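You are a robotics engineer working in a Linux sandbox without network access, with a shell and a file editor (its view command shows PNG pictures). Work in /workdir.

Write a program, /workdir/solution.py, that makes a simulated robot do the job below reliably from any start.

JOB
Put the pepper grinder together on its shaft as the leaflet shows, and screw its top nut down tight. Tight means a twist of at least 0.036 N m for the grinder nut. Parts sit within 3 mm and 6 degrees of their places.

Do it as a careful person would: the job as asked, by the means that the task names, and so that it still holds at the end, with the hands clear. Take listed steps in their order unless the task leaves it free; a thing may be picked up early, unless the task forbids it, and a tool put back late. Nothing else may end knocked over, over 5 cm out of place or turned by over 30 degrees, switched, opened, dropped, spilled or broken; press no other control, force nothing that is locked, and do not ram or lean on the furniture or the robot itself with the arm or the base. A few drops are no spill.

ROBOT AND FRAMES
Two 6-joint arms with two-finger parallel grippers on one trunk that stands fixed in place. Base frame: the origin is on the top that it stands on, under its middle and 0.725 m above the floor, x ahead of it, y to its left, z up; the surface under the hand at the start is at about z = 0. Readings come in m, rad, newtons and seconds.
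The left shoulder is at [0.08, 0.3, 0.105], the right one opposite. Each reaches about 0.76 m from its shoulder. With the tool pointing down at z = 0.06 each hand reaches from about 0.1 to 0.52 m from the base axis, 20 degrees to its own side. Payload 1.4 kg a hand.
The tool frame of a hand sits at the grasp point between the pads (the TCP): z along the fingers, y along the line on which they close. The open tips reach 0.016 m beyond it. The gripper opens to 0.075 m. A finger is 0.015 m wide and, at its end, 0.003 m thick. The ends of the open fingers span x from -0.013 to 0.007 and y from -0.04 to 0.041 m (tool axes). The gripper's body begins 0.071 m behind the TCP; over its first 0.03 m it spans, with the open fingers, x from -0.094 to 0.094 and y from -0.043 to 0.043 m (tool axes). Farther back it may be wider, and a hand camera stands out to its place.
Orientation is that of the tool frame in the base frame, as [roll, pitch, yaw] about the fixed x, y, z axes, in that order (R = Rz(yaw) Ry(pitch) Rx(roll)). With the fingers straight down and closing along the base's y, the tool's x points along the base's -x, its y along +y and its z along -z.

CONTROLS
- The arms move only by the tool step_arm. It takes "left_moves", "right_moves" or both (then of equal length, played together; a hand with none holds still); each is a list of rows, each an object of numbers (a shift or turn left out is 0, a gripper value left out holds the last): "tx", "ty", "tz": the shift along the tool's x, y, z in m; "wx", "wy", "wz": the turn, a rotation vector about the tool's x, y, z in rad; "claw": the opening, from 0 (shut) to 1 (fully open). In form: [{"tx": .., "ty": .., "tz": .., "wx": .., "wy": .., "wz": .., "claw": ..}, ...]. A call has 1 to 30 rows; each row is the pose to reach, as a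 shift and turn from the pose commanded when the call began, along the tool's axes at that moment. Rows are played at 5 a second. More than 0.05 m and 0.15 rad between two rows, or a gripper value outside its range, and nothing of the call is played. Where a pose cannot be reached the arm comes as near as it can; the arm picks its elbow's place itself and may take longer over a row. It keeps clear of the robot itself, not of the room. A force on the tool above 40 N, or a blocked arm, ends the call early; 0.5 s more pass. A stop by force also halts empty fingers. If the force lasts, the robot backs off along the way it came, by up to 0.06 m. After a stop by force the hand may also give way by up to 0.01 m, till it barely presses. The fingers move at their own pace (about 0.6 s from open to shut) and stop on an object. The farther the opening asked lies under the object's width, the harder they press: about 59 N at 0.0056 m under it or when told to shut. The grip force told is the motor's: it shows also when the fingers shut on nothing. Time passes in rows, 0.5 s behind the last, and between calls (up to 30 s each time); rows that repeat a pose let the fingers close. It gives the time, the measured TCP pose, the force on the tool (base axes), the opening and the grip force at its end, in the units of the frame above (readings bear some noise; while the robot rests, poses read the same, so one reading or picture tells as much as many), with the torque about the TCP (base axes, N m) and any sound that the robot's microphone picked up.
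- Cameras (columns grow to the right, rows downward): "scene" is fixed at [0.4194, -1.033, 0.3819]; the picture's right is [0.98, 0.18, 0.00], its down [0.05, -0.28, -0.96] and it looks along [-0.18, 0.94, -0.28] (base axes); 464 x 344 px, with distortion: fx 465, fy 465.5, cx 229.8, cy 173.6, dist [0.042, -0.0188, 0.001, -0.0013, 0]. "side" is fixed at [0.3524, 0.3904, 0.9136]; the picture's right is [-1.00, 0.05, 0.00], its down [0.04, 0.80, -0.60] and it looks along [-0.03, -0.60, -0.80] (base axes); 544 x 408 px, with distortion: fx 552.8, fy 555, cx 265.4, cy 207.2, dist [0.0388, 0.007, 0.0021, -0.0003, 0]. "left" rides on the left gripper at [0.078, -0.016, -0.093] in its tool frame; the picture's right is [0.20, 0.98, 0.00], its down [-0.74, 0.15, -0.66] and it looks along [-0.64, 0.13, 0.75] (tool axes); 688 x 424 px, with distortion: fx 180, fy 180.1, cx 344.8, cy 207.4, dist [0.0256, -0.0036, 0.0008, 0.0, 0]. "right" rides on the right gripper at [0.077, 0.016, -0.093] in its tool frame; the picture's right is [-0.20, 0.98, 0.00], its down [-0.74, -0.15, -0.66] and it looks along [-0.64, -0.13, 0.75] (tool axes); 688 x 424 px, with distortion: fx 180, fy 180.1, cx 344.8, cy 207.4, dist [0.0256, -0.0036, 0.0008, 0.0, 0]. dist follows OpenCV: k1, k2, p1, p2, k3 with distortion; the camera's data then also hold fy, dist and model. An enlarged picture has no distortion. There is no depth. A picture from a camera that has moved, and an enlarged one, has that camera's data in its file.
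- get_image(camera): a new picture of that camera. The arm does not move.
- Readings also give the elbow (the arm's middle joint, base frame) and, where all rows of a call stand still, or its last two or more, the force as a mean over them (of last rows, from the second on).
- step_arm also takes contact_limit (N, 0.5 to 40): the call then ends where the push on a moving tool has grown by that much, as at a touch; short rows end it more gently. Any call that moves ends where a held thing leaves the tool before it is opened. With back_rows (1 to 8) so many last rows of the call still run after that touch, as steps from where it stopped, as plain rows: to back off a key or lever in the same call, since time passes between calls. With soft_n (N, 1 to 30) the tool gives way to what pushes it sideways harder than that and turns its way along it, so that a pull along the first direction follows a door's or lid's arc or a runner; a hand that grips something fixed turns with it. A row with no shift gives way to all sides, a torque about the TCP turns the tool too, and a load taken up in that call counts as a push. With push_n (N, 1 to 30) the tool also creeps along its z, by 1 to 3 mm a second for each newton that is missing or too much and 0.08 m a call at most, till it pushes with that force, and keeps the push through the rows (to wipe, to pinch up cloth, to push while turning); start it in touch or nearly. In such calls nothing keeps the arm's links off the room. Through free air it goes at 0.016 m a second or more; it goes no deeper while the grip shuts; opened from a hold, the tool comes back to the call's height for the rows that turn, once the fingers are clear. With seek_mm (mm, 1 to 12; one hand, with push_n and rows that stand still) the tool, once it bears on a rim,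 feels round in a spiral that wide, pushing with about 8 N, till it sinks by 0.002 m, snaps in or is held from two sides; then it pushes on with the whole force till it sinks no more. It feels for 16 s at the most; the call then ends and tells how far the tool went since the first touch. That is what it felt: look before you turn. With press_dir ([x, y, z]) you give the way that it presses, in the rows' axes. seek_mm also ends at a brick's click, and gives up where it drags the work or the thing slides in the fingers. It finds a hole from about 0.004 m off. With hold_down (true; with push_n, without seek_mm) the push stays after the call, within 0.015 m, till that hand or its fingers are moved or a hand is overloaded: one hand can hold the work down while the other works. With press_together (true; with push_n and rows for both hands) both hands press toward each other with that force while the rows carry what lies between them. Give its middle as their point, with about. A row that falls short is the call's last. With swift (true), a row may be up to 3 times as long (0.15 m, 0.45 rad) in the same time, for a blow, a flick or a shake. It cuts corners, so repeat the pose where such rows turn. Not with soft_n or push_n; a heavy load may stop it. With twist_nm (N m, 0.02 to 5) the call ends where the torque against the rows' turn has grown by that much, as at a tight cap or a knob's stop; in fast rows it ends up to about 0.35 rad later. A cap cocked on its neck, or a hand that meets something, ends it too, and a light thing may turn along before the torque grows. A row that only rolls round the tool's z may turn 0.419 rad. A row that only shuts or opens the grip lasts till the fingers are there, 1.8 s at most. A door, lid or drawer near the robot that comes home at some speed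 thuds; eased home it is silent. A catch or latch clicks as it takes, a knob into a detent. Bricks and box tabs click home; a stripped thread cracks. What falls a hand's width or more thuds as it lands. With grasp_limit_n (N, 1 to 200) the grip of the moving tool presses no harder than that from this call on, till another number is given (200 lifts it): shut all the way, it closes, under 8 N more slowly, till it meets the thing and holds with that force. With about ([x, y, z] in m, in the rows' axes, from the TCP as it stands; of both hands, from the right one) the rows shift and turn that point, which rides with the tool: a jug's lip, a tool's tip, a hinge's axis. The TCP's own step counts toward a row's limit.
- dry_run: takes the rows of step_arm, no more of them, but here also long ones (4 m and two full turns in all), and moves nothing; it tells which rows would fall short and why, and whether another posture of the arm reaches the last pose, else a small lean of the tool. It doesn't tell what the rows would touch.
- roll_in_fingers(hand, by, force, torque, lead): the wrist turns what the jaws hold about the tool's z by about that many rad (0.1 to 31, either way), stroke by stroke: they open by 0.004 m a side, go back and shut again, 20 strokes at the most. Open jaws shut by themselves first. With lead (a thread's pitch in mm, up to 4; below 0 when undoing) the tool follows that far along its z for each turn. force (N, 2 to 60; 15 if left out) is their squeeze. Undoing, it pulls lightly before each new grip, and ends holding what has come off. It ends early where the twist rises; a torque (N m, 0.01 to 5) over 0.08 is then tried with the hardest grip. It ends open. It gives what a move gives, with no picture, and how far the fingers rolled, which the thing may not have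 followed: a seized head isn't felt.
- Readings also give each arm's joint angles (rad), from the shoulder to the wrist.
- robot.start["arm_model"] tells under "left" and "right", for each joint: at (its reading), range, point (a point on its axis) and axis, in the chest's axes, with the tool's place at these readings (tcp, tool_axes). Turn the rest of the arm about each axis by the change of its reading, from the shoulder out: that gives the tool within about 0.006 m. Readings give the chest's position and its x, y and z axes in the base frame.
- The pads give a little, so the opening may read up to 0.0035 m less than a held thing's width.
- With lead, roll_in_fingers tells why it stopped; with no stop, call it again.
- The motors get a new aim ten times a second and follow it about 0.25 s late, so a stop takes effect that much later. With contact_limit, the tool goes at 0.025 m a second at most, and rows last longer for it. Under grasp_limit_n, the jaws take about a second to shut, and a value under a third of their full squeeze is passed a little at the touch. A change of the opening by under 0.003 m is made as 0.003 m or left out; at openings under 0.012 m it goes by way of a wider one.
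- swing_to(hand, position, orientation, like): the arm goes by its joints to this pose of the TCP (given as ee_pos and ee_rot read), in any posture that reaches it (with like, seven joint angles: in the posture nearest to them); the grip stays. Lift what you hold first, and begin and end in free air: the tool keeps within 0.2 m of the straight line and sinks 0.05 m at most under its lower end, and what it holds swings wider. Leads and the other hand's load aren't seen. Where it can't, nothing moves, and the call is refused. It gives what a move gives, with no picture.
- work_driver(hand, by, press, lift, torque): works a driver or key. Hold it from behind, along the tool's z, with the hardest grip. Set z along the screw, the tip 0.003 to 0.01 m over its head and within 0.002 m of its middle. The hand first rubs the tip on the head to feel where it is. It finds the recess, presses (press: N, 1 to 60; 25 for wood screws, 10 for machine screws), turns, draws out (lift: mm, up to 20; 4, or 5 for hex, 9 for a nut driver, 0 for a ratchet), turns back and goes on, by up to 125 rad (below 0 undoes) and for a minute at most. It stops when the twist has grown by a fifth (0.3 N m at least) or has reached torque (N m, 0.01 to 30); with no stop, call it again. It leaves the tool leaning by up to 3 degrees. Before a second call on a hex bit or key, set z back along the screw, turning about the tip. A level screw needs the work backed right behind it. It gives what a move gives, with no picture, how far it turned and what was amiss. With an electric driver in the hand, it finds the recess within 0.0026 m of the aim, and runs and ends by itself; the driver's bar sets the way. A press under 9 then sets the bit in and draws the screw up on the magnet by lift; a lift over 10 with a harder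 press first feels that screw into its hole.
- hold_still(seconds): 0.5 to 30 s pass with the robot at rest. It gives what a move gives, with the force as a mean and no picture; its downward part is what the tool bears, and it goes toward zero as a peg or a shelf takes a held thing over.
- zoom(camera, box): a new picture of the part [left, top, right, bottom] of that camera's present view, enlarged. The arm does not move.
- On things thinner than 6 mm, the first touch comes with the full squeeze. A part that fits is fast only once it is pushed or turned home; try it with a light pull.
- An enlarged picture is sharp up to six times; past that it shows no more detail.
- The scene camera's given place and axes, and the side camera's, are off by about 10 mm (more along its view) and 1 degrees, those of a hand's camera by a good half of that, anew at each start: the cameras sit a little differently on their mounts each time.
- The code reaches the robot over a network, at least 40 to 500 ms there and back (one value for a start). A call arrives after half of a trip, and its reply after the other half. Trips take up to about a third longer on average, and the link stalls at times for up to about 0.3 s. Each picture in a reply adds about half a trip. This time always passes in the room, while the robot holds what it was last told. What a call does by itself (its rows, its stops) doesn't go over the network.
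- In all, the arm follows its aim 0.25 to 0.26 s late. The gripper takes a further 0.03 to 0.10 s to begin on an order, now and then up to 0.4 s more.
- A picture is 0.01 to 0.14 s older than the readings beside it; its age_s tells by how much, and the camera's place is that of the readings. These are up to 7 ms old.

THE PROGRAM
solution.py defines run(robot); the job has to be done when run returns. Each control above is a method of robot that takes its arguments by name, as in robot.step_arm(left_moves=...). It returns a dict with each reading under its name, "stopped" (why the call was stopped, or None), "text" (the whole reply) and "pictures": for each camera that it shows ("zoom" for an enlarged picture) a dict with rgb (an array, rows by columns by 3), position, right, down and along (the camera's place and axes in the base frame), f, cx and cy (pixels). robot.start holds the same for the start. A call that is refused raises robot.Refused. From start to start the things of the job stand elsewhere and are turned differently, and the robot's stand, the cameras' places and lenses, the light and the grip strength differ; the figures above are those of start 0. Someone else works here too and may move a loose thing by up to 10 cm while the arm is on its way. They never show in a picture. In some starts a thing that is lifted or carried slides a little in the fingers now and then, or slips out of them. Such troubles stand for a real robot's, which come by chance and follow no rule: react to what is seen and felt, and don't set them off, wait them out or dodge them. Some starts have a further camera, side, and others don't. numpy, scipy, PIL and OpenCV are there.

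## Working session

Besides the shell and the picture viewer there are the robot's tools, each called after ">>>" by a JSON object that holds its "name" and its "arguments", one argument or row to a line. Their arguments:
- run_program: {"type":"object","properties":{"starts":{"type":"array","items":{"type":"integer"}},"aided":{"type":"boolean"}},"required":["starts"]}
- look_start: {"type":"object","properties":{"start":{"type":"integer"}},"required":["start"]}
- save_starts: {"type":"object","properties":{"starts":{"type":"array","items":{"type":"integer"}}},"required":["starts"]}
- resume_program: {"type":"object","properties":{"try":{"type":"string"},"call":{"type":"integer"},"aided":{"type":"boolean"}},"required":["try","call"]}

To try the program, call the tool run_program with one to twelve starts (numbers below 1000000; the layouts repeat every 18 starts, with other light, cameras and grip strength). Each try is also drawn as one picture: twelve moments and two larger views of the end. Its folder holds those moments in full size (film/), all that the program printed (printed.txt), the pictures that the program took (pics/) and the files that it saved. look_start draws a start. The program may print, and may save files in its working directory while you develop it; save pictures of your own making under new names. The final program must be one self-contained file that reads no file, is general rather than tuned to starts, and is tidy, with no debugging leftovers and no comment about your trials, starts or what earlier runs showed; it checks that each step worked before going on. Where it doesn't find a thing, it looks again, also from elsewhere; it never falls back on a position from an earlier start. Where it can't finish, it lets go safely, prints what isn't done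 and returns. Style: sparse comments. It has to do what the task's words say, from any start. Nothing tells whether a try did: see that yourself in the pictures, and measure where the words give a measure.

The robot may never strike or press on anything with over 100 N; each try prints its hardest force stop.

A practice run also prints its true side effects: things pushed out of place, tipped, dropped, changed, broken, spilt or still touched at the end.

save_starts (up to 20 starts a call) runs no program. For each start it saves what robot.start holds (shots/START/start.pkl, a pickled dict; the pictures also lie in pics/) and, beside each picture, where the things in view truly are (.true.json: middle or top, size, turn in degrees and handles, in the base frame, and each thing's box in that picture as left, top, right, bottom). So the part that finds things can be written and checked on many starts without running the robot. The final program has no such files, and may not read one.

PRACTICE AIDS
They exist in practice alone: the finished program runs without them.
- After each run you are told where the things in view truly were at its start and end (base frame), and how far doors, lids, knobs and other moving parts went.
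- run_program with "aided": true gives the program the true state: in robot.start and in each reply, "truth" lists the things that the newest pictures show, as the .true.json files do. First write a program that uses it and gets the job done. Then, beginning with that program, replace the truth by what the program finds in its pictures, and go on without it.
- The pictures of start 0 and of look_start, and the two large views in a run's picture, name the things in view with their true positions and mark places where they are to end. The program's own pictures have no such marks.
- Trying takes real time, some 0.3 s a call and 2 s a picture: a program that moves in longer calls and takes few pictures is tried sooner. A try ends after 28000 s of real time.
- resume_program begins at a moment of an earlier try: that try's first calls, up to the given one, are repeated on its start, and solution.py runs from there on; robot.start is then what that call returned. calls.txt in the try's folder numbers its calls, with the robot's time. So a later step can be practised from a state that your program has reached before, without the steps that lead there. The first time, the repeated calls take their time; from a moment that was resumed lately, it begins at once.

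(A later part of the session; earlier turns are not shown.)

```bash
cd /workdir && ls dev dev/src && wc -l dev/src/* && cat dev/build.sh
```

```text
Foot is LOOSE (rubber pad 2mm, disc top z=.026). Cone grasp+in-hand fit work (run 009). lean>45 hides the disc from the camera.
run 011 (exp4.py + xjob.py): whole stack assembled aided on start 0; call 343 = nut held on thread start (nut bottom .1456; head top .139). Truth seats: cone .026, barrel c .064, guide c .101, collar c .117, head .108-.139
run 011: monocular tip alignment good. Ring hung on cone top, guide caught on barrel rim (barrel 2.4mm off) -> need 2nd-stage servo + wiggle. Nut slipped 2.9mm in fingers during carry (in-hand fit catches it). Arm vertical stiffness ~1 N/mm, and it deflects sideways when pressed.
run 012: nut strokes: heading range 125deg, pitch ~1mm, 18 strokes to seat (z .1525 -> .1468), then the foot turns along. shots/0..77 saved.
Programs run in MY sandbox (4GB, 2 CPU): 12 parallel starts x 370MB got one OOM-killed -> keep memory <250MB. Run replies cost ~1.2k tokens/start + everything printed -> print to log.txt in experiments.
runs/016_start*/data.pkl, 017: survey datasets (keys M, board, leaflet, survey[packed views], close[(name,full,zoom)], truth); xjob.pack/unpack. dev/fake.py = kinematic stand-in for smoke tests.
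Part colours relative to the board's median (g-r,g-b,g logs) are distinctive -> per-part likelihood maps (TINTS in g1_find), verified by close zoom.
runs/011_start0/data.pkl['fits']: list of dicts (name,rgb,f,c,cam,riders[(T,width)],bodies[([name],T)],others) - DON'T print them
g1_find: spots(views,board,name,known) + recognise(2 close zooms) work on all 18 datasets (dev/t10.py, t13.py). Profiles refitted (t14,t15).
dev:
build.sh
calib1.py
calib2.py
dbg.py
ds.py
exp1.py
exp2.py
exp3.py
exp4.py
exp5.py
exp6.py
fake.py
geo.pkl
geo1.py
geo2.py
geo3.py
kin.py
m.png
m2.png
m3.png
m_barrel.png
m_collar.png
m_guide.png
m_head.png
m_nut.png
m_ring.png
mem.py
mont.py
old_g1_find.py
ov_left_0.png
ov_left_1.png
ov_right_0.png
ov_right_1.png
ov_scene_0.png
ov_scene_1.png
ov_side_0.png
ov_side_1.png
overview.py
prof.py
rec_barrel.pkl
rec_collar.pkl
rec_guide.pkl
rec_head.pkl
rec_nut.pkl
rec_ring.pkl
sets.pkl
sol.py
src
t1.py
t10.py
t11.py
t12.py
t13.py
t13b.py
t14.py
t15.py
t16.py
t17.py
t2.py
t3.py
t4.py
t5.py
t6.py
t7.py
t8.py
t9.py
t9b.py
ws.py
xjob.py
xlib.py

dev/src:
a_base.py
b_shapes.py
c_parts.py
d_vision.py
e_arm.py
f_space.py
g0_board.py
g1_find.py
g_scene.py
h_plan.py
  103 dev/src/a_base.py
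  141 dev/src/b_shapes.py
   60 dev/src/c_parts.py
  234 dev/src/d_vision.py
  220 dev/src/e_arm.py
   75 dev/src/f_space.py
   61 dev/src/g0_board.py
  115 dev/src/g1_find.py
  284 dev/src/g_scene.py
  148 dev/src/h_plan.py
 1441 total
#!/bin/bash
# usage: build.sh [extra files appended]
cd /workdir; cat dev/src/*.py > dev/sol.py; cat dev/sol.py "$@" > solution.py
```

```bash
cd /workdir && cat dev/src/a_base.py dev/src/b_shapes.py dev/src/c_parts.py
```

```text
"""Assembles the pepper grinder on its shaft and screws the nut tight.

The hand cameras find the board, calibrate the soft arms on its edges and locate each part by
fitting its outline. Lengths are in metres; poses are 4x4 matrices in the board-anchored base frame.
"""
import copy
from functools import cached_property

import cv2
import numpy as np
from scipy import ndimage
from scipy.sparse import csgraph
from scipy.spatial import ConvexHull
from scipy.spatial.transform import Rotation

MM = 1e-3
DEG = np.pi / 180
UP = np.array([0.0, 0.0, 1.0])


class Trouble(Exception):
    """A step that did not work out."""


def unit(v):
    v = np.asarray(v, float)
    return v / (np.linalg.norm(v, axis=-1, keepdims=True) + 1e-12)


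def rot(v):
    return Rotation.from_rotvec(v).as_matrix()


def rotvec(R):
    return Rotation.from_matrix(R).as_rotvec()


def about(axis, angles):
    """Rotations about the x, y or z axis (0, 1, 2)."""
    i, j = (axis + 1) % 3, (axis + 2) % 3
    R = np.zeros(np.shape(angles) + (3, 3))
    R[..., axis, axis] = 1
    R[..., i, i] = R[..., j, j] = np.cos(angles)
    R[..., j, i] = np.sin(angles)
    R[..., i, j] = -R[..., j, i]
    return R


def pose(R=np.eye(3), p=(0, 0, 0)):
    T = np.zeros(np.broadcast_shapes(np.shape(R)[:-2], np.shape(p)[:-1]) + (4, 4))
    T[..., :3, :3], T[..., :3, 3], T[..., 3, 3] = R, p, 1
    return T


def inv(T):
    R = np.swapaxes(T[..., :3, :3], -1, -2)
    return pose(R, -(R @ T[..., :3, 3:])[..., 0])


def apply(T, points):
    points = np.asarray(points, float)
    if T.ndim > 2 and points.ndim > 1:
        return points @ np.swapaxes(T[..., :3, :3], -1, -2) + T[..., None, :3, 3]
    return points @ np.swapaxes(T[..., :3, :3], -1, -2) + T[..., :3, 3]


def nudged(T, d):
    """T shifted by d[:3] and turned by d[3:] about its own origin, both in world axes."""
    return pose(rot(d[3:]) @ T[:3, :3], T[:3, 3] + d[:3])


def offset(T, origin):
    """The d for which nudged(origin, d) is T."""
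    return np.r_[T[:3, 3] - origin[:3, 3], rotvec(T[:3, :3] @ origin[:3, :3].T)]


def shifted(T, d):
    return pose(T[..., :3, :3], T[..., :3, 3] + d)


def turn_between(a, b):
    """The shortest rotation that takes direction a to direction b."""
    axis = np.cross(a, b)
    if np.linalg.norm(axis) < 1e-9:
        axis = np.cross(a, [0.6, 0.8, 0.0])
    return rot(unit(axis) * angle(a, b))


def angle(a, b):
    return float(np.arccos(np.clip(unit(a) @ unit(b), -1, 1)))


def heading(a):
    return np.array([np.cos(a), np.sin(a), 0.0])


def level_frame(axis):
    """The frame with this z axis and a level y axis."""
    return about(2, np.arctan2(axis[1], axis[0])) @ about(1, angle(axis, UP))


def spread(*sigmas):
    return np.diag(np.square(np.hstack(sigmas).astype(float)))


class Lathe:
    """A body of revolution about z. The profile (r, z in mm) runs outward from the bottom."""

    def __init__(self, profile, bands=()):
        self.profile = np.array(profile, float) * MM
        self.radius, self.height = self.profile.max(0)
        self.profile[:, 1] -= self.height / 2
        self.bound = np.hypot(self.radius, self.height / 2)
        self.step = np.roll(self.profile, -1, 0) - self.profile
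        self.normal = unit(self.step[:, ::-1] * [1, -1])
        before = np.roll(self.normal, 1, 0)
        self.bend = np.arctan2(before[:, 0] * self.normal[:, 1] - before[:, 1] * self.normal[:, 0],
                               (before * self.normal).sum(1))
        self.crease = np.abs(self.bend) > 32 * DEG
        self.crease[list(bands)] = True
        self.cell = 0.1 * MM
        self.corner = np.array([0, -self.height / 2 - MM])
        solid = np.zeros((int(self.height / self.cell) + 21, int(self.radius / self.cell) + 11), np.uint8)
        cv2.fillPoly(solid, [np.round((self.profile - self.corner) / self.cell).astype(np.int32)], 1)
        self.solid = cv2.erode(solid, np.ones((5, 5), np.uint8)) > 0

    def contains(self, points):
        r = np.hypot(points[..., 0], points[..., 1]) / self.cell
        z = (points[..., 2] - self.corner[1]) / self.cell
        rows, columns = self.solid.shape
        return self.solid[np.clip(z + 0.5, 0, rows - 1).astype(int), np.clip(r + 0.5, 0, columns - 1).astype(int)]

    def distance(self, points):
        out = np.hypot(points[..., 0], points[..., 1]) - self.radius
        over = np.abs(points[..., 2]) - self.height / 2
        return np.hypot(np.maximum(out, 0), np.maximum(over, 0)) + np.minimum(np.maximum(out, over), 0)

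    def hides(self, points, eye):
        ray = unit(eye - points)
        a = (ray[:, :2] ** 2).sum(1) + 1e-12
        b = (ray[:, :2] * points[:, :2]).sum(1) / a
        reach = b * b - ((points[:, :2] ** 2).sum(1) - self.radius ** 2) / a
        root = np.sqrt(np.maximum(reach, 0))
        ends = (np.array([-0.5, 0.5]) * self.height - points[:, 2:]) / (ray[:, 2:] + 1e-12)
        near = np.maximum(np.maximum(-b - root, ends.min(1)), 0)
        far = np.minimum(np.minimum(root - b, ends.max(1)), np.linalg.norm(eye - points, axis=1))
        t = near[:, None] + (far - near)[:, None] * np.linspace(0.01, 0.99, 40)
        return (far > near) & self.contains(points[:, None] + t[..., None] * ray[:, None]).any(1)

    def edges(self, eye, gap):
        """Points, tangents and outward normals (zero on creases) of the edges seen from eye."""
        rho, facing = np.hypot(eye[0], eye[1]) + 1e-9, np.arctan2(eye[1], eye[0])
        (r, z), (nr, nz) = self.profile.T, self.normal.T
        limb = (nr * r + nz * (z - eye[2])) / (rho * np.where(np.abs(nr) < 1e-9, 1e-9, nr))
        counts = np.where(r > 0, np.maximum(np.round(2 * np.pi * r / gap), 8), 0).astype(int)
        i = np.repeat(np.arange(len(r)), counts)
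        a = np.hstack([(np.arange(n) + 0.5) * 2 * np.pi / max(n, 1) for n in counts])
        front = [nr[k] * (rho * np.cos(a) - r[k]) + nz[k] * (eye[2] - z[k]) > 0 for k in (i - 1, i)]
        rim = (front[0] != front[1]) & (self.bend[i] > 0)
        keep = rim | (front[0] & front[1] & self.crease[i])
        i, a, rim = i[keep], a[keep], rim[keep]
        sides = np.flatnonzero((nr > 0.05) & (np.abs(limb) < 1) & (r + self.step[:, 0] / 2 > 0))
        counts = np.round(np.linalg.norm(self.step[sides], axis=1) / gap).astype(int)
        j = np.tile(np.repeat(sides, counts), 2)
        along = np.tile(np.hstack([(np.arange(n) + 0.5) / max(n, 1) for n in counts] + [[]]), 2)
        b = np.arccos(limb[j]) * np.repeat([1, -1], len(j) // 2)

        def spun(rz, turn):
            return np.c_[rz[:, :1] * np.c_[np.cos(turn + facing), np.sin(turn + facing)], rz[:, 1]]

        points = np.r_[spun(self.profile[i], a), spun(self.profile[j] + along[:, None] * self.step[j], b)]
        tangents = np.r_[spun(np.tile([1.0, 0], (len(i), 1)), a + np.pi / 2), spun(unit(self.step[j]), b)]
        outward = np.r_[spun((self.normal[i] + self.normal[i - 1]) * rim[:, None], a), spun(self.normal[j], b)]
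        seen = ~self.hides(points, eye)
        self.debug = np.r_[i, j + along][seen]
        return points[seen], tangents[seen], outward[seen]


class Hull:
    """A convex body, given by its corners."""

    def __init__(self, corners):
        self.corners = np.array(corners, float)
        hull = ConvexHull(self.corners)
        self.planes = np.unique(hull.equations.round(7), axis=0)
        lines = [(np.delete(hull.simplices[f], k), f, g) for f, row in enumerate(hull.neighbors)
                 for k, g in enumerate(row) if f < g and hull.equations[f, :3] @ hull.equations[g, :3] < 0.9999]
        self.ends = self.corners[[line[0] for line in lines]]
        self.faces = hull.equations[[line[1:] for line in lines]]

    def distance(self, points):
        return (points @ self.planes[:, :3].T + self.planes[:, 3]).max(-1)

    def hides(self, points, eye):
        a = points @ self.planes[:, :3].T + self.planes[:, 3] + 0.2 * MM
        b = eye @ self.planes[:, :3].T + self.planes[:, 3] + 0.2 * MM
        t = a / np.where(np.abs(a - b) < 1e-12, 1e-12, a - b)
        enter, leave = np.where(a > 0, t, 0).max(-1), np.where(b > 0, t, 1).min(-1)
        return (enter < leave) & ~((a > 0) & (b > 0)).any(-1)

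    def edges(self, eye, gap):
        front = self.faces[..., :3] @ eye + self.faces[..., 3] > 0
        rim = np.flatnonzero(front[:, 0] != front[:, 1])
        span = self.ends[:, 1] - self.ends[:, 0]
        counts = np.round(np.linalg.norm(span[rim], axis=1) / gap).astype(int)
        i = np.repeat(rim, counts)
        along = np.hstack([(np.arange(n) + 0.5) / max(n, 1) for n in counts] + [[]])
        return self.ends[i, 0] + along[:, None] * span[i], unit(span[i]), self.faces[i, :, :3].sum(1)


class Union:
    """Several shapes in one frame; only the first `drawn` of them have edges."""

    def __init__(self, pieces, drawn=None):
        self.pieces, self.drawn = pieces, drawn

    def distance(self, points):
        return np.min([piece.distance(points) for piece in self.pieces], 0)

    def hides(self, points, eye):
        return np.any([piece.hides(points, eye) for piece in self.pieces], 0)

    def edges(self, eye, gap):
        found = [np.vstack(x) for x in zip(*(p.edges(eye, gap) for p in self.pieces[:self.drawn]))]
        seen = ~self.hides(found[0], eye)
        return [x[seen] for x in found]


class Balls:
    def __init__(self, centres, radii):
        self.centres, self.radii = centres, radii

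    def distance(self, points):
        squares = (points ** 2).sum(-1)[..., None] + (self.centres ** 2).sum(1) - 2 * points @ self.centres.T
        return (np.sqrt(np.maximum(squares, 0)) - self.radii).min(-1)

    def hides(self, points, eye):
        ray, to = (eye - points)[..., None, :], self.centres - points[..., None, :]
        t = np.clip((to * ray).sum(-1) / (ray * ray).sum(-1), 0, 1)
        return (np.linalg.norm(to - t[..., None] * ray, axis=-1) < self.radii).any(-1)


def box(xs, ys, zs):
    return [(x, y, z) for x in xs for y in ys for z in zs]


SHAPES = {
    "cone": Lathe([(3.54, 0), (12, 0), (12, 8), (9, 18.9), (3.54, 18.9)]),
    "ring": Lathe([(13.65, 0), (17.4, 0), (18.6, 1.2), (18.6, 15.65), (17.4, 16.85), (13.65, 16.85), (12.5, 15.7), (12.5, 1.15)]),
    "barrel": Lathe([(20, 0), (25.4, 0), (26.8, 4.6), (26.75, 12), (25.7, 22), (24.8, 38), (24.8, 52), (25.5, 64),
                     (25.95, 73.6), (24.85, 74.7), (20, 74.7)], bands=(2, 3)),
    "guide": Lathe([(3.4, 0), (17.7, 0), (18.8, 1.1), (18.8, 9.3), (24, 9.3), (24, 15.2), (23.4, 15.8), (3.4, 15.8)]),
    "collar": Lathe([(4.0, 0), (7.2, 0), (7.72, 0.52), (7.72, 15.28), (7.2, 15.8), (4.0, 15.8), (3.35, 15.15), (3.35, 0.65)]),
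    "head": Lathe([(8.5, 0), (19.8, 0), (22.3, 1.25), (23.85, 3.1), (25, 5.6), (25.9, 8.7), (26.15, 12.2), (25.8, 15.6),
                   (25.1, 19), (23.5, 22.2), (21.4, 25), (18.9, 27.4), (15, 29.4), (11, 30.6), (3.25, 31.2),
                   (3.25, 16), (8.5, 16)]),
    "nut": Lathe([(3.2, 0), (8.85, 0), (8.85, 10.3), (8.85, 13.45), (5.95, 16.45), (0, 16.45), (0, 12), (3.2, 12)], bands=(2,)),
    "foot": Lathe([(0, 0), (28, 0), (28, 2), (29, 2), (29, 13), (28, 14), (2.95, 14), (2.95, 134.5), (1.4, 136), (0, 136)]),
}

ORDER = ("cone", "ring", "barrel", "guide", "collar", "head", "nut")
DISC = Lathe([(0, 0), (29, 0), (29, 14), (0, 14)])
SHAFT = Lathe([(0, 0), (3, 0), (3, 136), (0, 136)])
# How high above the foot's underside each part's underside sits, and where along the part it is held.
SEAT = dict(cone=0.014, ring=0.014, barrel=0.014, guide=0.0796, collar=0.0954, head=0.0954, nut=0.1265)
HELD_AT = dict(cone=0.0078, ring=0.0084, barrel=0.032, guide=0.0135, collar=0.008, head=0.011, nut=0.0082)

BOARD_TOP = 0.012
BOARD_HALF = np.array([0.22, 0.15])
BOARD = Hull(box((-0.22, 0.22), (-0.15, 0.15), (0.0015, 0.0105))
             + box((-0.2185, 0.2185), (-0.1485, 0.1485), (0, BOARD_TOP)))
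SHEET = Hull(box((-0.21, 0.21), (0,), (0,)) + box((-0.21, 0.21), (0.146,), (0.265,))
             + box((-0.21, 0.21), (0.148,), (0.264,)) + box((-0.21, 0.21), (0.002,), (0,)))
LEAFLET = Hull(box((-0.21, 0.21), (0, 0.193), (0,)) + box((-0.21, 0.21), (0.144, 0.15), (0.265,)))

# A finger's cross-sections in the tool frame, in mm: z, its back edge's x, its thickness.
FINGER = np.array([(16, -5, 3), (-10, -28, 7), (-29, -52, 14), (-40, -93, 18), (-48, -93, 21), (-70, -93, 21)]) * MM
FINGER_FRONT = 6.5 * MM
OPENING = 0.075
PALM = Hull(box((-0.094, 0.008), (-0.043, 0.043), (-0.062, -0.2)))


def gripper_shape(width, grow=0.0):
    pieces = [Hull([corner for z, back, thick in FINGER[k:k + 2]
                    for corner in box((back - grow, FINGER_FRONT + grow),
                                      side * (width / 2 + np.array([-grow / 3, thick + grow])), (z + grow,))])
              for k in range(len(FINGER) - 1) for side in (-1, 1)]
    return Union(pieces + [PALM], drawn=2)


def finger_balls():
    """Balls (x, distance from the inner face, z, radius) that fill a finger."""
    balls = []
    for z in np.array([14.5, 11, 7, 2, -4, -11, -19, -28, -38, -50, -62]) * MM:
        back, thick = (np.interp(-z, -FINGER[:, 0], FINGER[:, k]) for k in (1, 2))
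        r = thick / 2
        count = int(np.ceil((FINGER_FRONT - back - 2 * r) / max(2.2 * r, 0.007))) + 1
        balls += [(x, r, z, r) for x in np.linspace(back + r, FINGER_FRONT - r, count)]
    return np.array(balls)


FINGER_BALLS = finger_balls()
PALM_BALLS = np.array([(*p, 0.016) for p in box(np.linspace(-0.079, -0.008, 5), np.linspace(-0.028, 0.028, 4), (-0.08,))]
                      + [(-0.044, 0, z, 0.032) for z in (-0.11, -0.135, -0.165)] + [(-0.082, 0, -0.1, 0.018)])
```

```bash
cd /workdir && cat dev/src/d_vision.py dev/src/e_arm.py
```

```text
class Estimate:
    """A pose with the covariance of its offset."""

    def __init__(self, T, cov=None, shape=None):
        self.T, self.cov, self.shape = T, cov, shape

    @property
    def at(self):
        return self.T[:3, 3]

    @property
    def axis(self):
        return self.T[:3, 2]

    def copy(self, cov=None):
        return Estimate(self.T, self.cov if cov is None else cov, self.shape)


def camera_pose(picture):
    axes = np.array([picture["right"], picture["down"], picture["along"]]).T
    return pose(Rotation.from_matrix(axes).as_matrix(), picture["position"])


def sample(image, pixels):
    flat = pixels.reshape(-1, pixels.shape[-2], 2).astype(np.float32)
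    values = cv2.remap(image, flat, None, cv2.INTER_LINEAR, borderMode=cv2.BORDER_REPLICATE)
    return values.reshape(pixels.shape[:-1] + image.shape[2:])


class View:
    """An undistorted picture, its camera and what may block its sight; riders are given in the camera's frame."""

    def __init__(self, picture, camera, blockers=(), riders=()):
        self.camera, self.blockers, self.riders = camera, list(blockers), list(riders)
        self.f = np.array([picture["f"], picture.get("fy", picture["f"])], float)
        self.c = np.array([picture["cx"], picture["cy"]], float) - 0.5
        self.rgb = np.ascontiguousarray(picture["rgb"], np.uint8)
        self.size = np.array(self.rgb.shape[1::-1])
        self.bulge = 0.0
        if picture.get("dist") is not None:
            self.bulge = max(picture["dist"][0], 0)
            K = np.array([[self.f[0], 0, self.c[0]], [0, self.f[1], self.c[1]], [0, 0, 1]])
            maps = cv2.initUndistortRectifyMap(K, np.array(picture["dist"], float), None, K,
                                               tuple(self.size), cv2.CV_32FC1)
            self.rgb = cv2.remap(self.rgb, *maps, cv2.INTER_CUBIC, borderMode=cv2.BORDER_REPLICATE)
        root = np.sqrt(cv2.GaussianBlur(self.rgb.astype(np.float32), (0, 0), 0.8) / 255 + 0.02)
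        light = root.mean(2, keepdims=True)
        self.tones = np.dstack([light, 2 * (root - light)])
        self.green = np.log(root[..., 1:2] / root[..., :1])

    def reduced(self, factor):
        rgb = cv2.resize(self.rgb, None, fx=factor, fy=factor, interpolation=cv2.INTER_AREA)
        (f, fy), (cx, cy) = self.f * factor, (self.c + 0.5) * factor
        return View(dict(rgb=rgb, f=f, fy=fy, cx=cx, cy=cy), self.camera, self.blockers, self.riders)

    def project(self, points):
        local = apply(inv(self.camera.T), points)
        return self.c + self.f * local[..., :2] / np.maximum(local[..., 2:], 1e-3)

    def rays(self, pixels):
        flat = (np.asarray(pixels, float) - self.c) / self.f
        return unit(np.concatenate([flat, np.ones_like(flat[..., :1])], -1) @ self.camera.T[:3, :3].T)

    def shows(self, points, border=3):
        pixels = self.project(points) - self.c
        pixels = self.c + pixels * (1 + self.bulge * ((pixels / self.f) ** 2).sum(-1, keepdims=True))
        seen = ((pixels > border) & (pixels < self.size - 1 - border)).all(-1)
        return seen & ((points - self.camera.at) @ self.camera.axis > 0.02)

    def scale(self, point):
        """Pixels per metre at that point."""
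        return self.f[0] / max((point - self.camera.at) @ self.camera.axis, 0.03)

    def unblocked(self, points, others):
        seen = self.shows(points)
        for other in [*others, *(Estimate(self.camera.T @ r.T, None, r.shape) for r in self.riders)]:
            back = inv(other.T)
            if seen.any():
                seen[seen] = ~other.shape.hides(apply(back, points[seen]), apply(back, self.camera.at))
        return seen

    def outline(self, body, others=(), gap=4.0):
        """The visible edges of a body: points in space, their pixels and the normals there."""
        eye = apply(inv(body.T), self.camera.at)
        points, tangents, outward = body.shape.edges(eye, gap / self.scale(body.at))
        points, R = apply(body.T, points), body.T[:3, :3]
        seen = self.unblocked(points, [b for b in (*others, *self.blockers) if b is not body])
        self.debug = seen
        points, tangents, outward = points[seen], tangents[seen] @ R.T, outward[seen] @ R.T
        pixels = self.project(points)
        normals = unit(self.project(points + 1e-4 * tangents) - pixels)[:, ::-1] * [1, -1]
        side = ((self.project(points + 1e-4 * outward) - pixels) * normals).sum(1)
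        return points, pixels, normals * np.where(side < 0, -1, 1)[:, None]

    def slopes(self, points, normals):
        """How far each point's pixel goes along its normal as the point moves along the world's axes."""
        local = apply(inv(self.camera.T), points)
        slope = normals * self.f / local[:, 2:]
        return np.c_[slope, -(slope * local[:, :2]).sum(1) / local[:, 2]] @ self.camera.T[:3, :3].T

    @cached_property
    def edge_maps(self):
        """For eight directions, how clear an edge lies near each pixel."""
        gx, gy = (cv2.Sobel(self.tones, cv2.CV_32F, k, 1 - k, scale=1 / 8) for k in (1, 0))
        xx, xy, yy = (cv2.GaussianBlur((a * b).sum(2), (0, 0), 0.7) for a, b in ((gx, gx), (gx, gy), (gy, gy)))
        turns = np.arange(8, dtype=np.float32) * np.pi / 8
        across = [np.sqrt(np.abs(xx * np.cos(a) ** 2 + xy * np.sin(2 * a) + yy * np.sin(a) ** 2)) for a in turns]
        net = [np.maximum(across[k] - 2 * across[k - 4] - 0.002, 0) for k in range(8)]
        near = [cv2.GaussianBlur(cv2.dilate(n / (n + 0.012), np.ones((3, 3))), (0, 0), 1.0) for n in net]
        return (255 * np.array(near)).astype(np.uint8)

    def clarity(self, pixels, normals):
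        """How clear an edge with these normals lies near each pixel (0 to 1)."""
        bins = np.round(np.arctan2(normals[..., 1], normals[..., 0]) * 8 / np.pi).astype(int) % 8
        x, y = np.moveaxis(np.clip(np.round(pixels), 0, self.size - 1).astype(int), -1, 0)
        return self.edge_maps[bins, y, x] / np.float32(255)

    def matches(self, pixels, normals, reach):
        """How well an outline lies on edges after each shift within reach; no direction outweighs the others."""
        maps = np.pad(self.edge_maps, ((0, 0), (reach, reach), (reach, reach)))
        bins = np.round(np.arctan2(normals[:, 1], normals[:, 0]) * 8 / np.pi).astype(int) % 8
        weights = np.float32(1 / np.maximum(np.bincount(bins, minlength=8), len(bins) / 6 + 1))[bins]
        score = np.zeros((2 * reach + 1,) * 2, np.float32)
        for k, weight, (x, y) in zip(bins, weights, np.round(pixels).astype(int)):
            score += weight * maps[k, y:y + 2 * reach + 1, x:x + 2 * reach + 1]
        return score / (255 * weights.sum() + 1e-6)

    def colours(self, points):
        """The logarithms of green over red, of green over blue and of green itself where these points show."""
        r, g, b = np.moveaxis(np.log(sample(cv2.blur(self.rgb, (2, 2)), self.project(points) + 0.5) + np.float32(5)), -1, 0)
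        return np.stack([g - r, g - b, g], -1)

    def contrast(self, pixels, normals, reach, green):
        """How strongly an edge shows at each step along the normals; with green, only one that ends it."""
        steps = np.arange(-reach - 1.5, reach + 1.6, 0.5)
        line = pixels[:, None] + steps[:, None] * normals[:, None]
        aside = normals[:, None, ::-1] * [1.5, -1.5]
        left, middle, right = (sample(self.green if green else self.tones, line + k * aside) for k in (-1, 0, 1))
        mean = (left + middle + right) / 3
        fall = (mean[:, :-4] - mean[:, 4:]) / 2
        across = fall[..., 0] if green else np.linalg.norm(fall, axis=2)
        along = np.linalg.norm(left - right, axis=2)[:, 2:-2] / 3
        return steps[2:-2], across, along

    def find_edges(self, pixels, normals, reach, green=False):
        """The shift to the likeliest edge along each normal, and how clear that edge is (0 to 1)."""
        steps, across, along = self.contrast(pixels, normals, reach, green)
        before, here, after = across[:, :-2], across[:, 1:-1], across[:, 2:]
        net = np.maximum(here - 1.5 * along[:, 1:-1] - 0.002, 0)
        clear = net / (net + 0.008) * ((here >= before) & (here > after))
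        best = (clear * np.exp(-0.7 * (steps[1:-1] / reach) ** 2)).argmax(1)
        pick = (np.arange(len(best)), best)
        fine = (after - before)[pick] / np.maximum((2 * here - before - after)[pick], 1e-9) / 4
        return steps[1:-1][best] + np.clip(fine, -0.25, 0.25), clear[pick]


def search(view, body, others=()):
    """Shifts body and camera, within their covariances, till the outline lies best on the picture's edges."""
    points, pixels, normals = view.outline(body, others)
    if len(points) < 8:
        return
    middle = points.mean(0)
    slope = view.slopes(np.tile(middle, (2, 1)), np.eye(2))
    free = [(e, sign * np.c_[slope, np.cross(middle - e.at, slope)])
            for e, sign in ((body, 1), (view.camera, -1)) if e.cov is not None]
    play = sum(J @ e.cov @ J.T for e, J in free) + 9 * np.eye(2)
    reach = int(min(3.5 * np.sqrt(play.diagonal().max()), 150))
    shifts = np.dstack(np.meshgrid(*[np.arange(-reach, reach + 1)] * 2))
    score = view.matches(pixels, normals, reach) - 0.008 * ((shifts @ np.linalg.inv(play)) * shifts).sum(2)
    best = shifts[np.unravel_index(score.argmax(), score.shape)]
    for e, J in free:
        e.T = nudged(e.T, e.cov @ J.T @ np.linalg.solve(play, best))


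def fit(views, bodies, reaches=(6, 4, 3, 2, 2), others=()):
    """Moves cameras and bodies, each within its covariance, till the outlines lie on the edges."""
    free = [e for e in dict.fromkeys([v.camera for v in views] + list(bodies)) if e.cov is not None]
    slot = {e: slice(6 * k, 6 * k + 6) for k, e in enumerate(free)}
    origin = [e.T for e in free]
    prior = np.zeros((6 * len(free),) * 2)
    for e in free:
        prior[slot[e], slot[e]] = np.linalg.inv(e.cov + spread([1e-5] * 6))
    information = prior
    for reach in reaches:
        rows, shifts, weights = [], [], []
        for view in views:
            for body in bodies:
                points, pixels, normals = view.outline(body, (*bodies, *others))
                if len(points) < 4:
                    continue
                shift, clear = view.find_edges(pixels, normals, reach, body.shape is BOARD)
                slope = view.slopes(points, normals)
                J = np.zeros((len(points), len(prior)))
                for e, sign in ((body, 1), (view.camera, -1)):
                    if e in slot:
                        J[:, slot[e]] = sign * np.c_[slope, np.cross(points - e.at, slope)]
                rows.append(J)
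                shifts.append(shift)
                weights.append(clear ** 2 * min(1, 40 / len(points)) / 0.4 ** 2)
        if not rows:
            break
        J, shift, weight = np.vstack(rows), np.hstack(shifts), np.hstack(weights)
        pull = prior @ np.hstack([offset(T, e.T) for T, e in zip(origin, free)])
        step = np.zeros(len(prior))
        for width in np.geomspace(reach, max(reach / 5, 0.5), 5):
            robust = weight / (1 + ((shift - J @ step) / width) ** 2) ** 2
            information = prior + (J.T * robust) @ J
            step = np.linalg.solve(information, pull + J.T @ (robust * shift))
        for e in free:
            e.T = nudged(e.T, step[slot[e]])
    cov = np.linalg.inv(information)
    for e in free:
        e.cov = cov[slot[e], slot[e]]


def follow(view, body, cov, others=()):
    """Finds a body near where it was, taking the camera's pose as given. Returns its support."""
    view = copy.copy(view)
    view.camera = Estimate(view.camera.T)
    body.cov = cov
    search(view, body, others)
    fit([view], [body], (6, 4, 3, 2, 2), others)
    return support(view, body, others)[0]


def support(view, body, others=()):
    """The share of a body's visible edges that the picture bears out, and their number."""
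    points, pixels, normals = view.outline(body, others)
    if len(points) < 4:
        return 0.0, 0
    shift, clear = view.find_edges(pixels, normals, 2, body.shape is BOARD)
    return float((clear * np.exp(-(shift / 1.5) ** 4)).mean()), len(points)


SHOULDER = np.array([0.02, 0, 0.105])
UPPER_ARM = np.array([0, 0, 0.264])
FOREARM = np.array([-0.06, 0, 0.245])
WRIST = np.array([0, 0, 0.074])
HAND = np.array([0.044, 0, 0.1663])
ROOT_BALLS, ARM_BALLS = 5, 14

# The arm's errors: its base, joint offsets, sag per N m, what changes with posture, the camera's mount.
BASE, ZERO, SAG, DRIFT, MOUNT = (slice(k, k + 6) for k in range(0, 30, 6))
DRIFT_SIGMA = np.array([0.2, 0.2, 0.2, 0.25, 0.25, 0.25]) * DEG


class Arm:
    """One arm: its kinematics, what is known of its errors, and its motions."""

    def __init__(self, robot, side):
        self.robot, self.side = robot, side
        start = robot.start
        model = start["arm_model"][side]
        self.foot = (np.array(model["point"][0]) + start["chest position"]) * [1, 1, 0]
        limits = np.array(model["range"])[[0, 1, 3, 4, 5, 6]]
        limits[0], limits[4] = np.abs(limits[0]).min() * np.array([-1, 1]), limits[4] - np.pi / 2
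        self.low, self.high = limits.T
        self.errors = np.zeros(30)
        self.cov = spread([0.01, 0.01, 0.004], [DEG, DEG, 2 * DEG], [1.5 * DEG] * 6,
                          np.array([1e-3, 0.1, 0.2, 0.6, 0.6, 1e-3]) * DEG, DRIFT_SIGMA,
                          [0.004] * 3, [0.5 * DEG] * 3)
        self.q = None
        self.take(start)
        self.lens = start["pictures"][side]
        self.mount = inv(self.reading) @ camera_pose(self.lens)
        self.load = None
        self.calibrated = False
        self.find_fingers(self.lens)

    def links(self, q):
        """The places of shoulder, elbow and wrist pitch, the wrist's frame and the tool's pose."""
        yaw = about(2, q[..., 0])
        pitches = [yaw @ about(1, q[..., 1:k].sum(-1)) for k in (2, 3, 4)]
        shoulder = self.foot + yaw @ SHOULDER
        elbow = shoulder + pitches[0] @ UPPER_ARM
        pitch = elbow + pitches[1] @ FOREARM
        wrist = pose(pitches[2], pitch + pitches[2] @ WRIST)
        R = pitches[2] @ about(0, q[..., 4]) @ about(2, q[..., 5])
        return shoulder, elbow, pitch, wrist, pose(R, wrist[..., :3, 3] + R @ HAND)

    def solve(self, T):
        """The joint angles for tool poses; a pose beyond reach gets an elbow angle out of range."""
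        R = T[..., :3, :3]
        wrist = T[..., :3, 3] - R @ HAND - self.foot
        yaw = np.arctan2(wrist[..., 1], wrist[..., 0])
        M = about(2, -yaw) @ R
        pitch = np.arctan2(M[..., 0, 2], M[..., 2, 2]) % (2 * np.pi)
        out = np.hypot(wrist[..., 0], wrist[..., 1]) - WRIST[2] * np.sin(pitch) - SHOULDER[0]
        up = wrist[..., 2] - WRIST[2] * np.cos(pitch) - SHOULDER[2]
        a, b = UPPER_ARM[2], np.linalg.norm(FOREARM)
        bend = np.arccos(np.clip((out ** 2 + up ** 2 - a * a - b * b) / (2 * a * b), -1, 1))
        shoulder = np.arctan2(out, up) - np.arctan2(b * np.sin(bend), a + b * np.cos(bend))
        elbow = bend + np.arctan2(-FOREARM[0], FOREARM[2])
        return np.stack([yaw, shoulder, elbow, pitch - shoulder - elbow,
                         -np.arcsin(np.clip(M[..., 1, 2], -1, 1)), np.arctan2(M[..., 1, 0], M[..., 1, 1])], -1)

    def slack(self, q):
        """How far the joints are from their ends and the arm from being stretched out."""
        return np.minimum(np.minimum(q - self.low, self.high - q).min(-1), q[..., 2] - 0.42)

    def bent(self, q, errors):
        shoulder, elbow, pitch, wrist, tool = self.links(q)
        hand = apply(tool, [-HAND[0], 0, -0.085])
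        out = about(2, q[..., 0])[..., :, 0]
        weights = ((elbow, 12.0), (pitch, 8.0), (wrist[..., :3, 3], 5.0), (hand, 7.0))
        torque = np.zeros_like(q)
        for k, joint in enumerate((shoulder, elbow, pitch)):
            torque[..., k + 1] = sum(w * ((p - joint) * out).sum(-1) for p, w in weights[k:])
        torque[..., 4] = 7.0 * (np.cross(hand - wrist[..., :3, 3], -UP) * wrist[..., :3, 0]).sum(-1)
        return errors[ZERO] + errors[DRIFT] + errors[SAG] * (torque - [0, 6, 5, 0, 0, 0])

    def stand(self, errors):
        return nudged(pose(p=self.foot), errors[BASE]) @ pose(p=-self.foot)

    def tool_at(self, q, errors=None):
        """The true pose of the tool at these joint readings."""
        errors = self.errors if errors is None else errors
        return self.stand(errors) @ self.links(q + self.bent(q, errors))[-1]

    def joints_for(self, T):
        """The joint readings at which the tool truly has this pose."""
        q = self.solve(inv(self.stand(self.errors)) @ T)
        return q - self.bent(q - self.bent(q, self.errors), self.errors)

    def eye(self, errors=None):
        """The true pose of the camera in the tool's frame."""
        return nudged(np.eye(4), (self.errors if errors is None else errors)[MOUNT]) @ self.mount

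    def camera_at(self, q, errors=None):
        return self.tool_at(q, errors) @ self.eye(errors)

    @property
    def tool(self):
        return self.tool_at(self.q)

    def sensitivity(self):
        here = self.camera_at(self.q)
        return np.array([offset(self.camera_at(self.q, self.errors + 1e-5 * d), here) for d in np.eye(30)]).T / 1e-5

    def camera(self):
        H = self.sensitivity()
        return Estimate(self.camera_at(self.q), H @ self.cov @ H.T + spread([0.15 * MM] * 3, [0.04 * DEG] * 3))

    def learn(self, seen):
        """Corrects the errors by a camera pose that was fitted, starting from self.camera()."""
        H, expected = self.sensitivity(), self.camera()
        gain = self.cov @ H.T @ np.linalg.inv(expected.cov)
        for _ in range(2):
            self.errors = self.errors + gain @ (offset(seen.T, self.camera_at(self.q)))
        self.cov = self.cov - gain @ (expected.cov - seen.cov) @ gain.T

    def find_fingers(self, picture):
        """Corrects the camera's mount by where its picture shows the open fingers."""
        view, k = View(picture, Estimate(self.eye())), slice(MOUNT.start, MOUNT.start + 3)
        fingers = Estimate(np.eye(4), spread([0.004] * 3, [1e-4] * 3), gripper_shape(self.width))
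        search(view, fingers)
        fit([view], [fingers], (4, 3, 2, 2, 2))
        if support(view, fingers)[0] > 0.5:
            gain = self.cov[:, k] @ np.linalg.inv(self.cov[k, k] + 4 * fingers.cov[:3, :3] + spread([0.3 * MM] * 3))
            self.errors = self.errors - gain @ fingers.at
            self.cov = self.cov - gain @ self.cov[k]

    def take(self, reply):
        """Takes over the readings of a reply."""
        turn = Rotation.from_euler("xyz", reply[self.side + "_ee_rot"]).as_matrix()
        self.reading = pose(turn, reply[self.side + "_ee_pos"])
        self.width = reply[self.side + "_width"]
        self.squeeze = reply[self.side + "_finger_force"]
        q = self.solve(self.reading)
        if self.q is not None:
            keep = np.ones(30)
            keep[DRIFT] = np.exp(-np.linalg.norm(q - self.q) / 1.5)
            self.errors = self.errors * keep
            self.cov = self.cov * np.outer(keep, keep)
            self.cov[DRIFT, DRIFT] += np.diag((1 - keep[DRIFT] ** 2) * DRIFT_SIGMA ** 2)
        self.q = q

    def balls(self, q, width, coarse=False):
        """Centres and radii of balls that cover the arm, the hand and the fingers, in this order."""
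        shoulder, elbow, pitch, wrist, tool = self.links(q + self.bent(q, self.errors))
        along = np.linspace(0, 1, 6)[:, None]
        centres = [self.foot + np.array([[0.35], [1]]) * (shoulder - self.foot)[..., None, :],
                   shoulder[..., None, :] + along[1:5] * (elbow - shoulder)[..., None, :],
                   elbow[..., None, :] + along * (pitch - elbow)[..., None, :] + 0.03 * np.sin(np.pi * along) * UP,
                   apply(wrist, [[-0.04, 0, 0], [-0.065, 0, 0]])]
        radii = [0.05, 0.05, 0.045, 0.045, 0.045, 0.055, 0.065, 0.06, 0.05, 0.045, 0.045, 0.045, 0.036, 0.036]
        eye = apply(self.eye(), [0, 0, -0.012])
        stalk = np.c_[eye + np.linspace(0.2, 0.8, 6)[:, None] * ([-HAND[0], 0, -0.115] - eye), np.full(6, 0.008)]
        if coarse:
            hand = np.r_[[(*eye, 0.02), (-0.044, 0, -0.085, 0.07), (-0.044, 0, -0.15, 0.035)], stalk[::2],
                         [(x, side * (width / 2 + 0.004), z, r) for side in (-1, 1) for x, z, r in
                          ((-0.002, 0.004, 0.015), (-0.016, -0.022, 0.026), (-0.06, -0.045, 0.035))]]
        else:
            fingers = [(FINGER_BALLS + [0, width / 2, 0, 0]) * [1, side, 1, 1] for side in (-1, 1)]
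            hand = np.vstack([[(*eye, 0.017)], stalk, PALM_BALLS, *fingers])
        centres = np.concatenate(centres + [apply(tool, hand[:, :3])], -2)
        return apply(self.stand(self.errors), centres), np.r_[radii, hand[:, 3]]

    def command(self, rows, **options):
        reply = self.robot.step_arm(**{self.side + "_moves": rows}, **options)
        self.take(reply)
        return reply["stopped"]

    def play(self, path, rest=0, claw=None, **options):
        """Runs through these joint readings, one row each. Returns why it stopped early, if it did."""
        poses = self.links(np.asarray(path))[-1]
        origin = self.reading
        while len(poses):
            steps = inv(origin) @ poses[:30 - rest]
            values = np.c_[steps[:, :3, 3], rotvec(steps[:, :3, :3])]
            count = int(np.argmax(np.r_[np.linalg.norm(values[:, 3:], axis=1) > 2.5, True]))
            rows = [dict(zip(("tx", "ty", "tz", "wx", "wy", "wz"), map(float, v))) for v in values[:count]]
            if claw is not None:
                rows[0]["claw"] = float(np.clip(claw / OPENING, 0, 1))
            origin, poses = poses[count - 1], poses[count:]
            stopped = self.command(rows + rows[-1:] * (0 if len(poses) else rest), **options)
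            if stopped:
                return stopped
        return None

    def swing(self, q, speed=0.035, **options):
        """Goes straight in joint space."""
        path = np.linspace(self.q, q, 40)
        poses = self.links(path)[-1]
        steps = inv(poses[:-1]) @ poses[1:]
        pace = np.maximum(np.linalg.norm(steps[:, :3, 3], axis=1) / speed,
                          np.linalg.norm(rotvec(steps[:, :3, :3]), axis=1) / 0.13).max()
        return self.play(np.linspace(self.q, q, int(pace * 39) + 2)[1:], **options)

    def line(self, T, speed=0.02, start=None):
        """Joint readings along the straight line to a true tool pose."""
        start = self.tool if start is None else start
        d = offset(T, start)
        count = int(max(np.linalg.norm(d[:3]) / speed, np.linalg.norm(d[3:]) / 0.1)) + 1
        return self.joints_for(np.array([nudged(start, d * (k + 1) / count) for k in range(count)]))

    def move(self, T, speed=0.02, **options):
        return self.play(self.line(T, speed), **options)

    def settle(self, T, within=0.5 * MM, tries=4):
        """Corrects the pose till the readings agree with it."""
        for _ in range(tries):
            d = offset(T, self.tool)
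            if np.linalg.norm(d[:3]) < within and np.linalg.norm(d[3:]) < 0.7 * DEG:
                break
            self.move(T, rest=1)

    def shift(self, d, speed=0.02):
        return self.move(shifted(self.tool, d), speed, rest=1)

    def set_claw(self, width, **options):
        return self.command([{"claw": float(np.clip(width / OPENING, 0, 1))}], **options)
```

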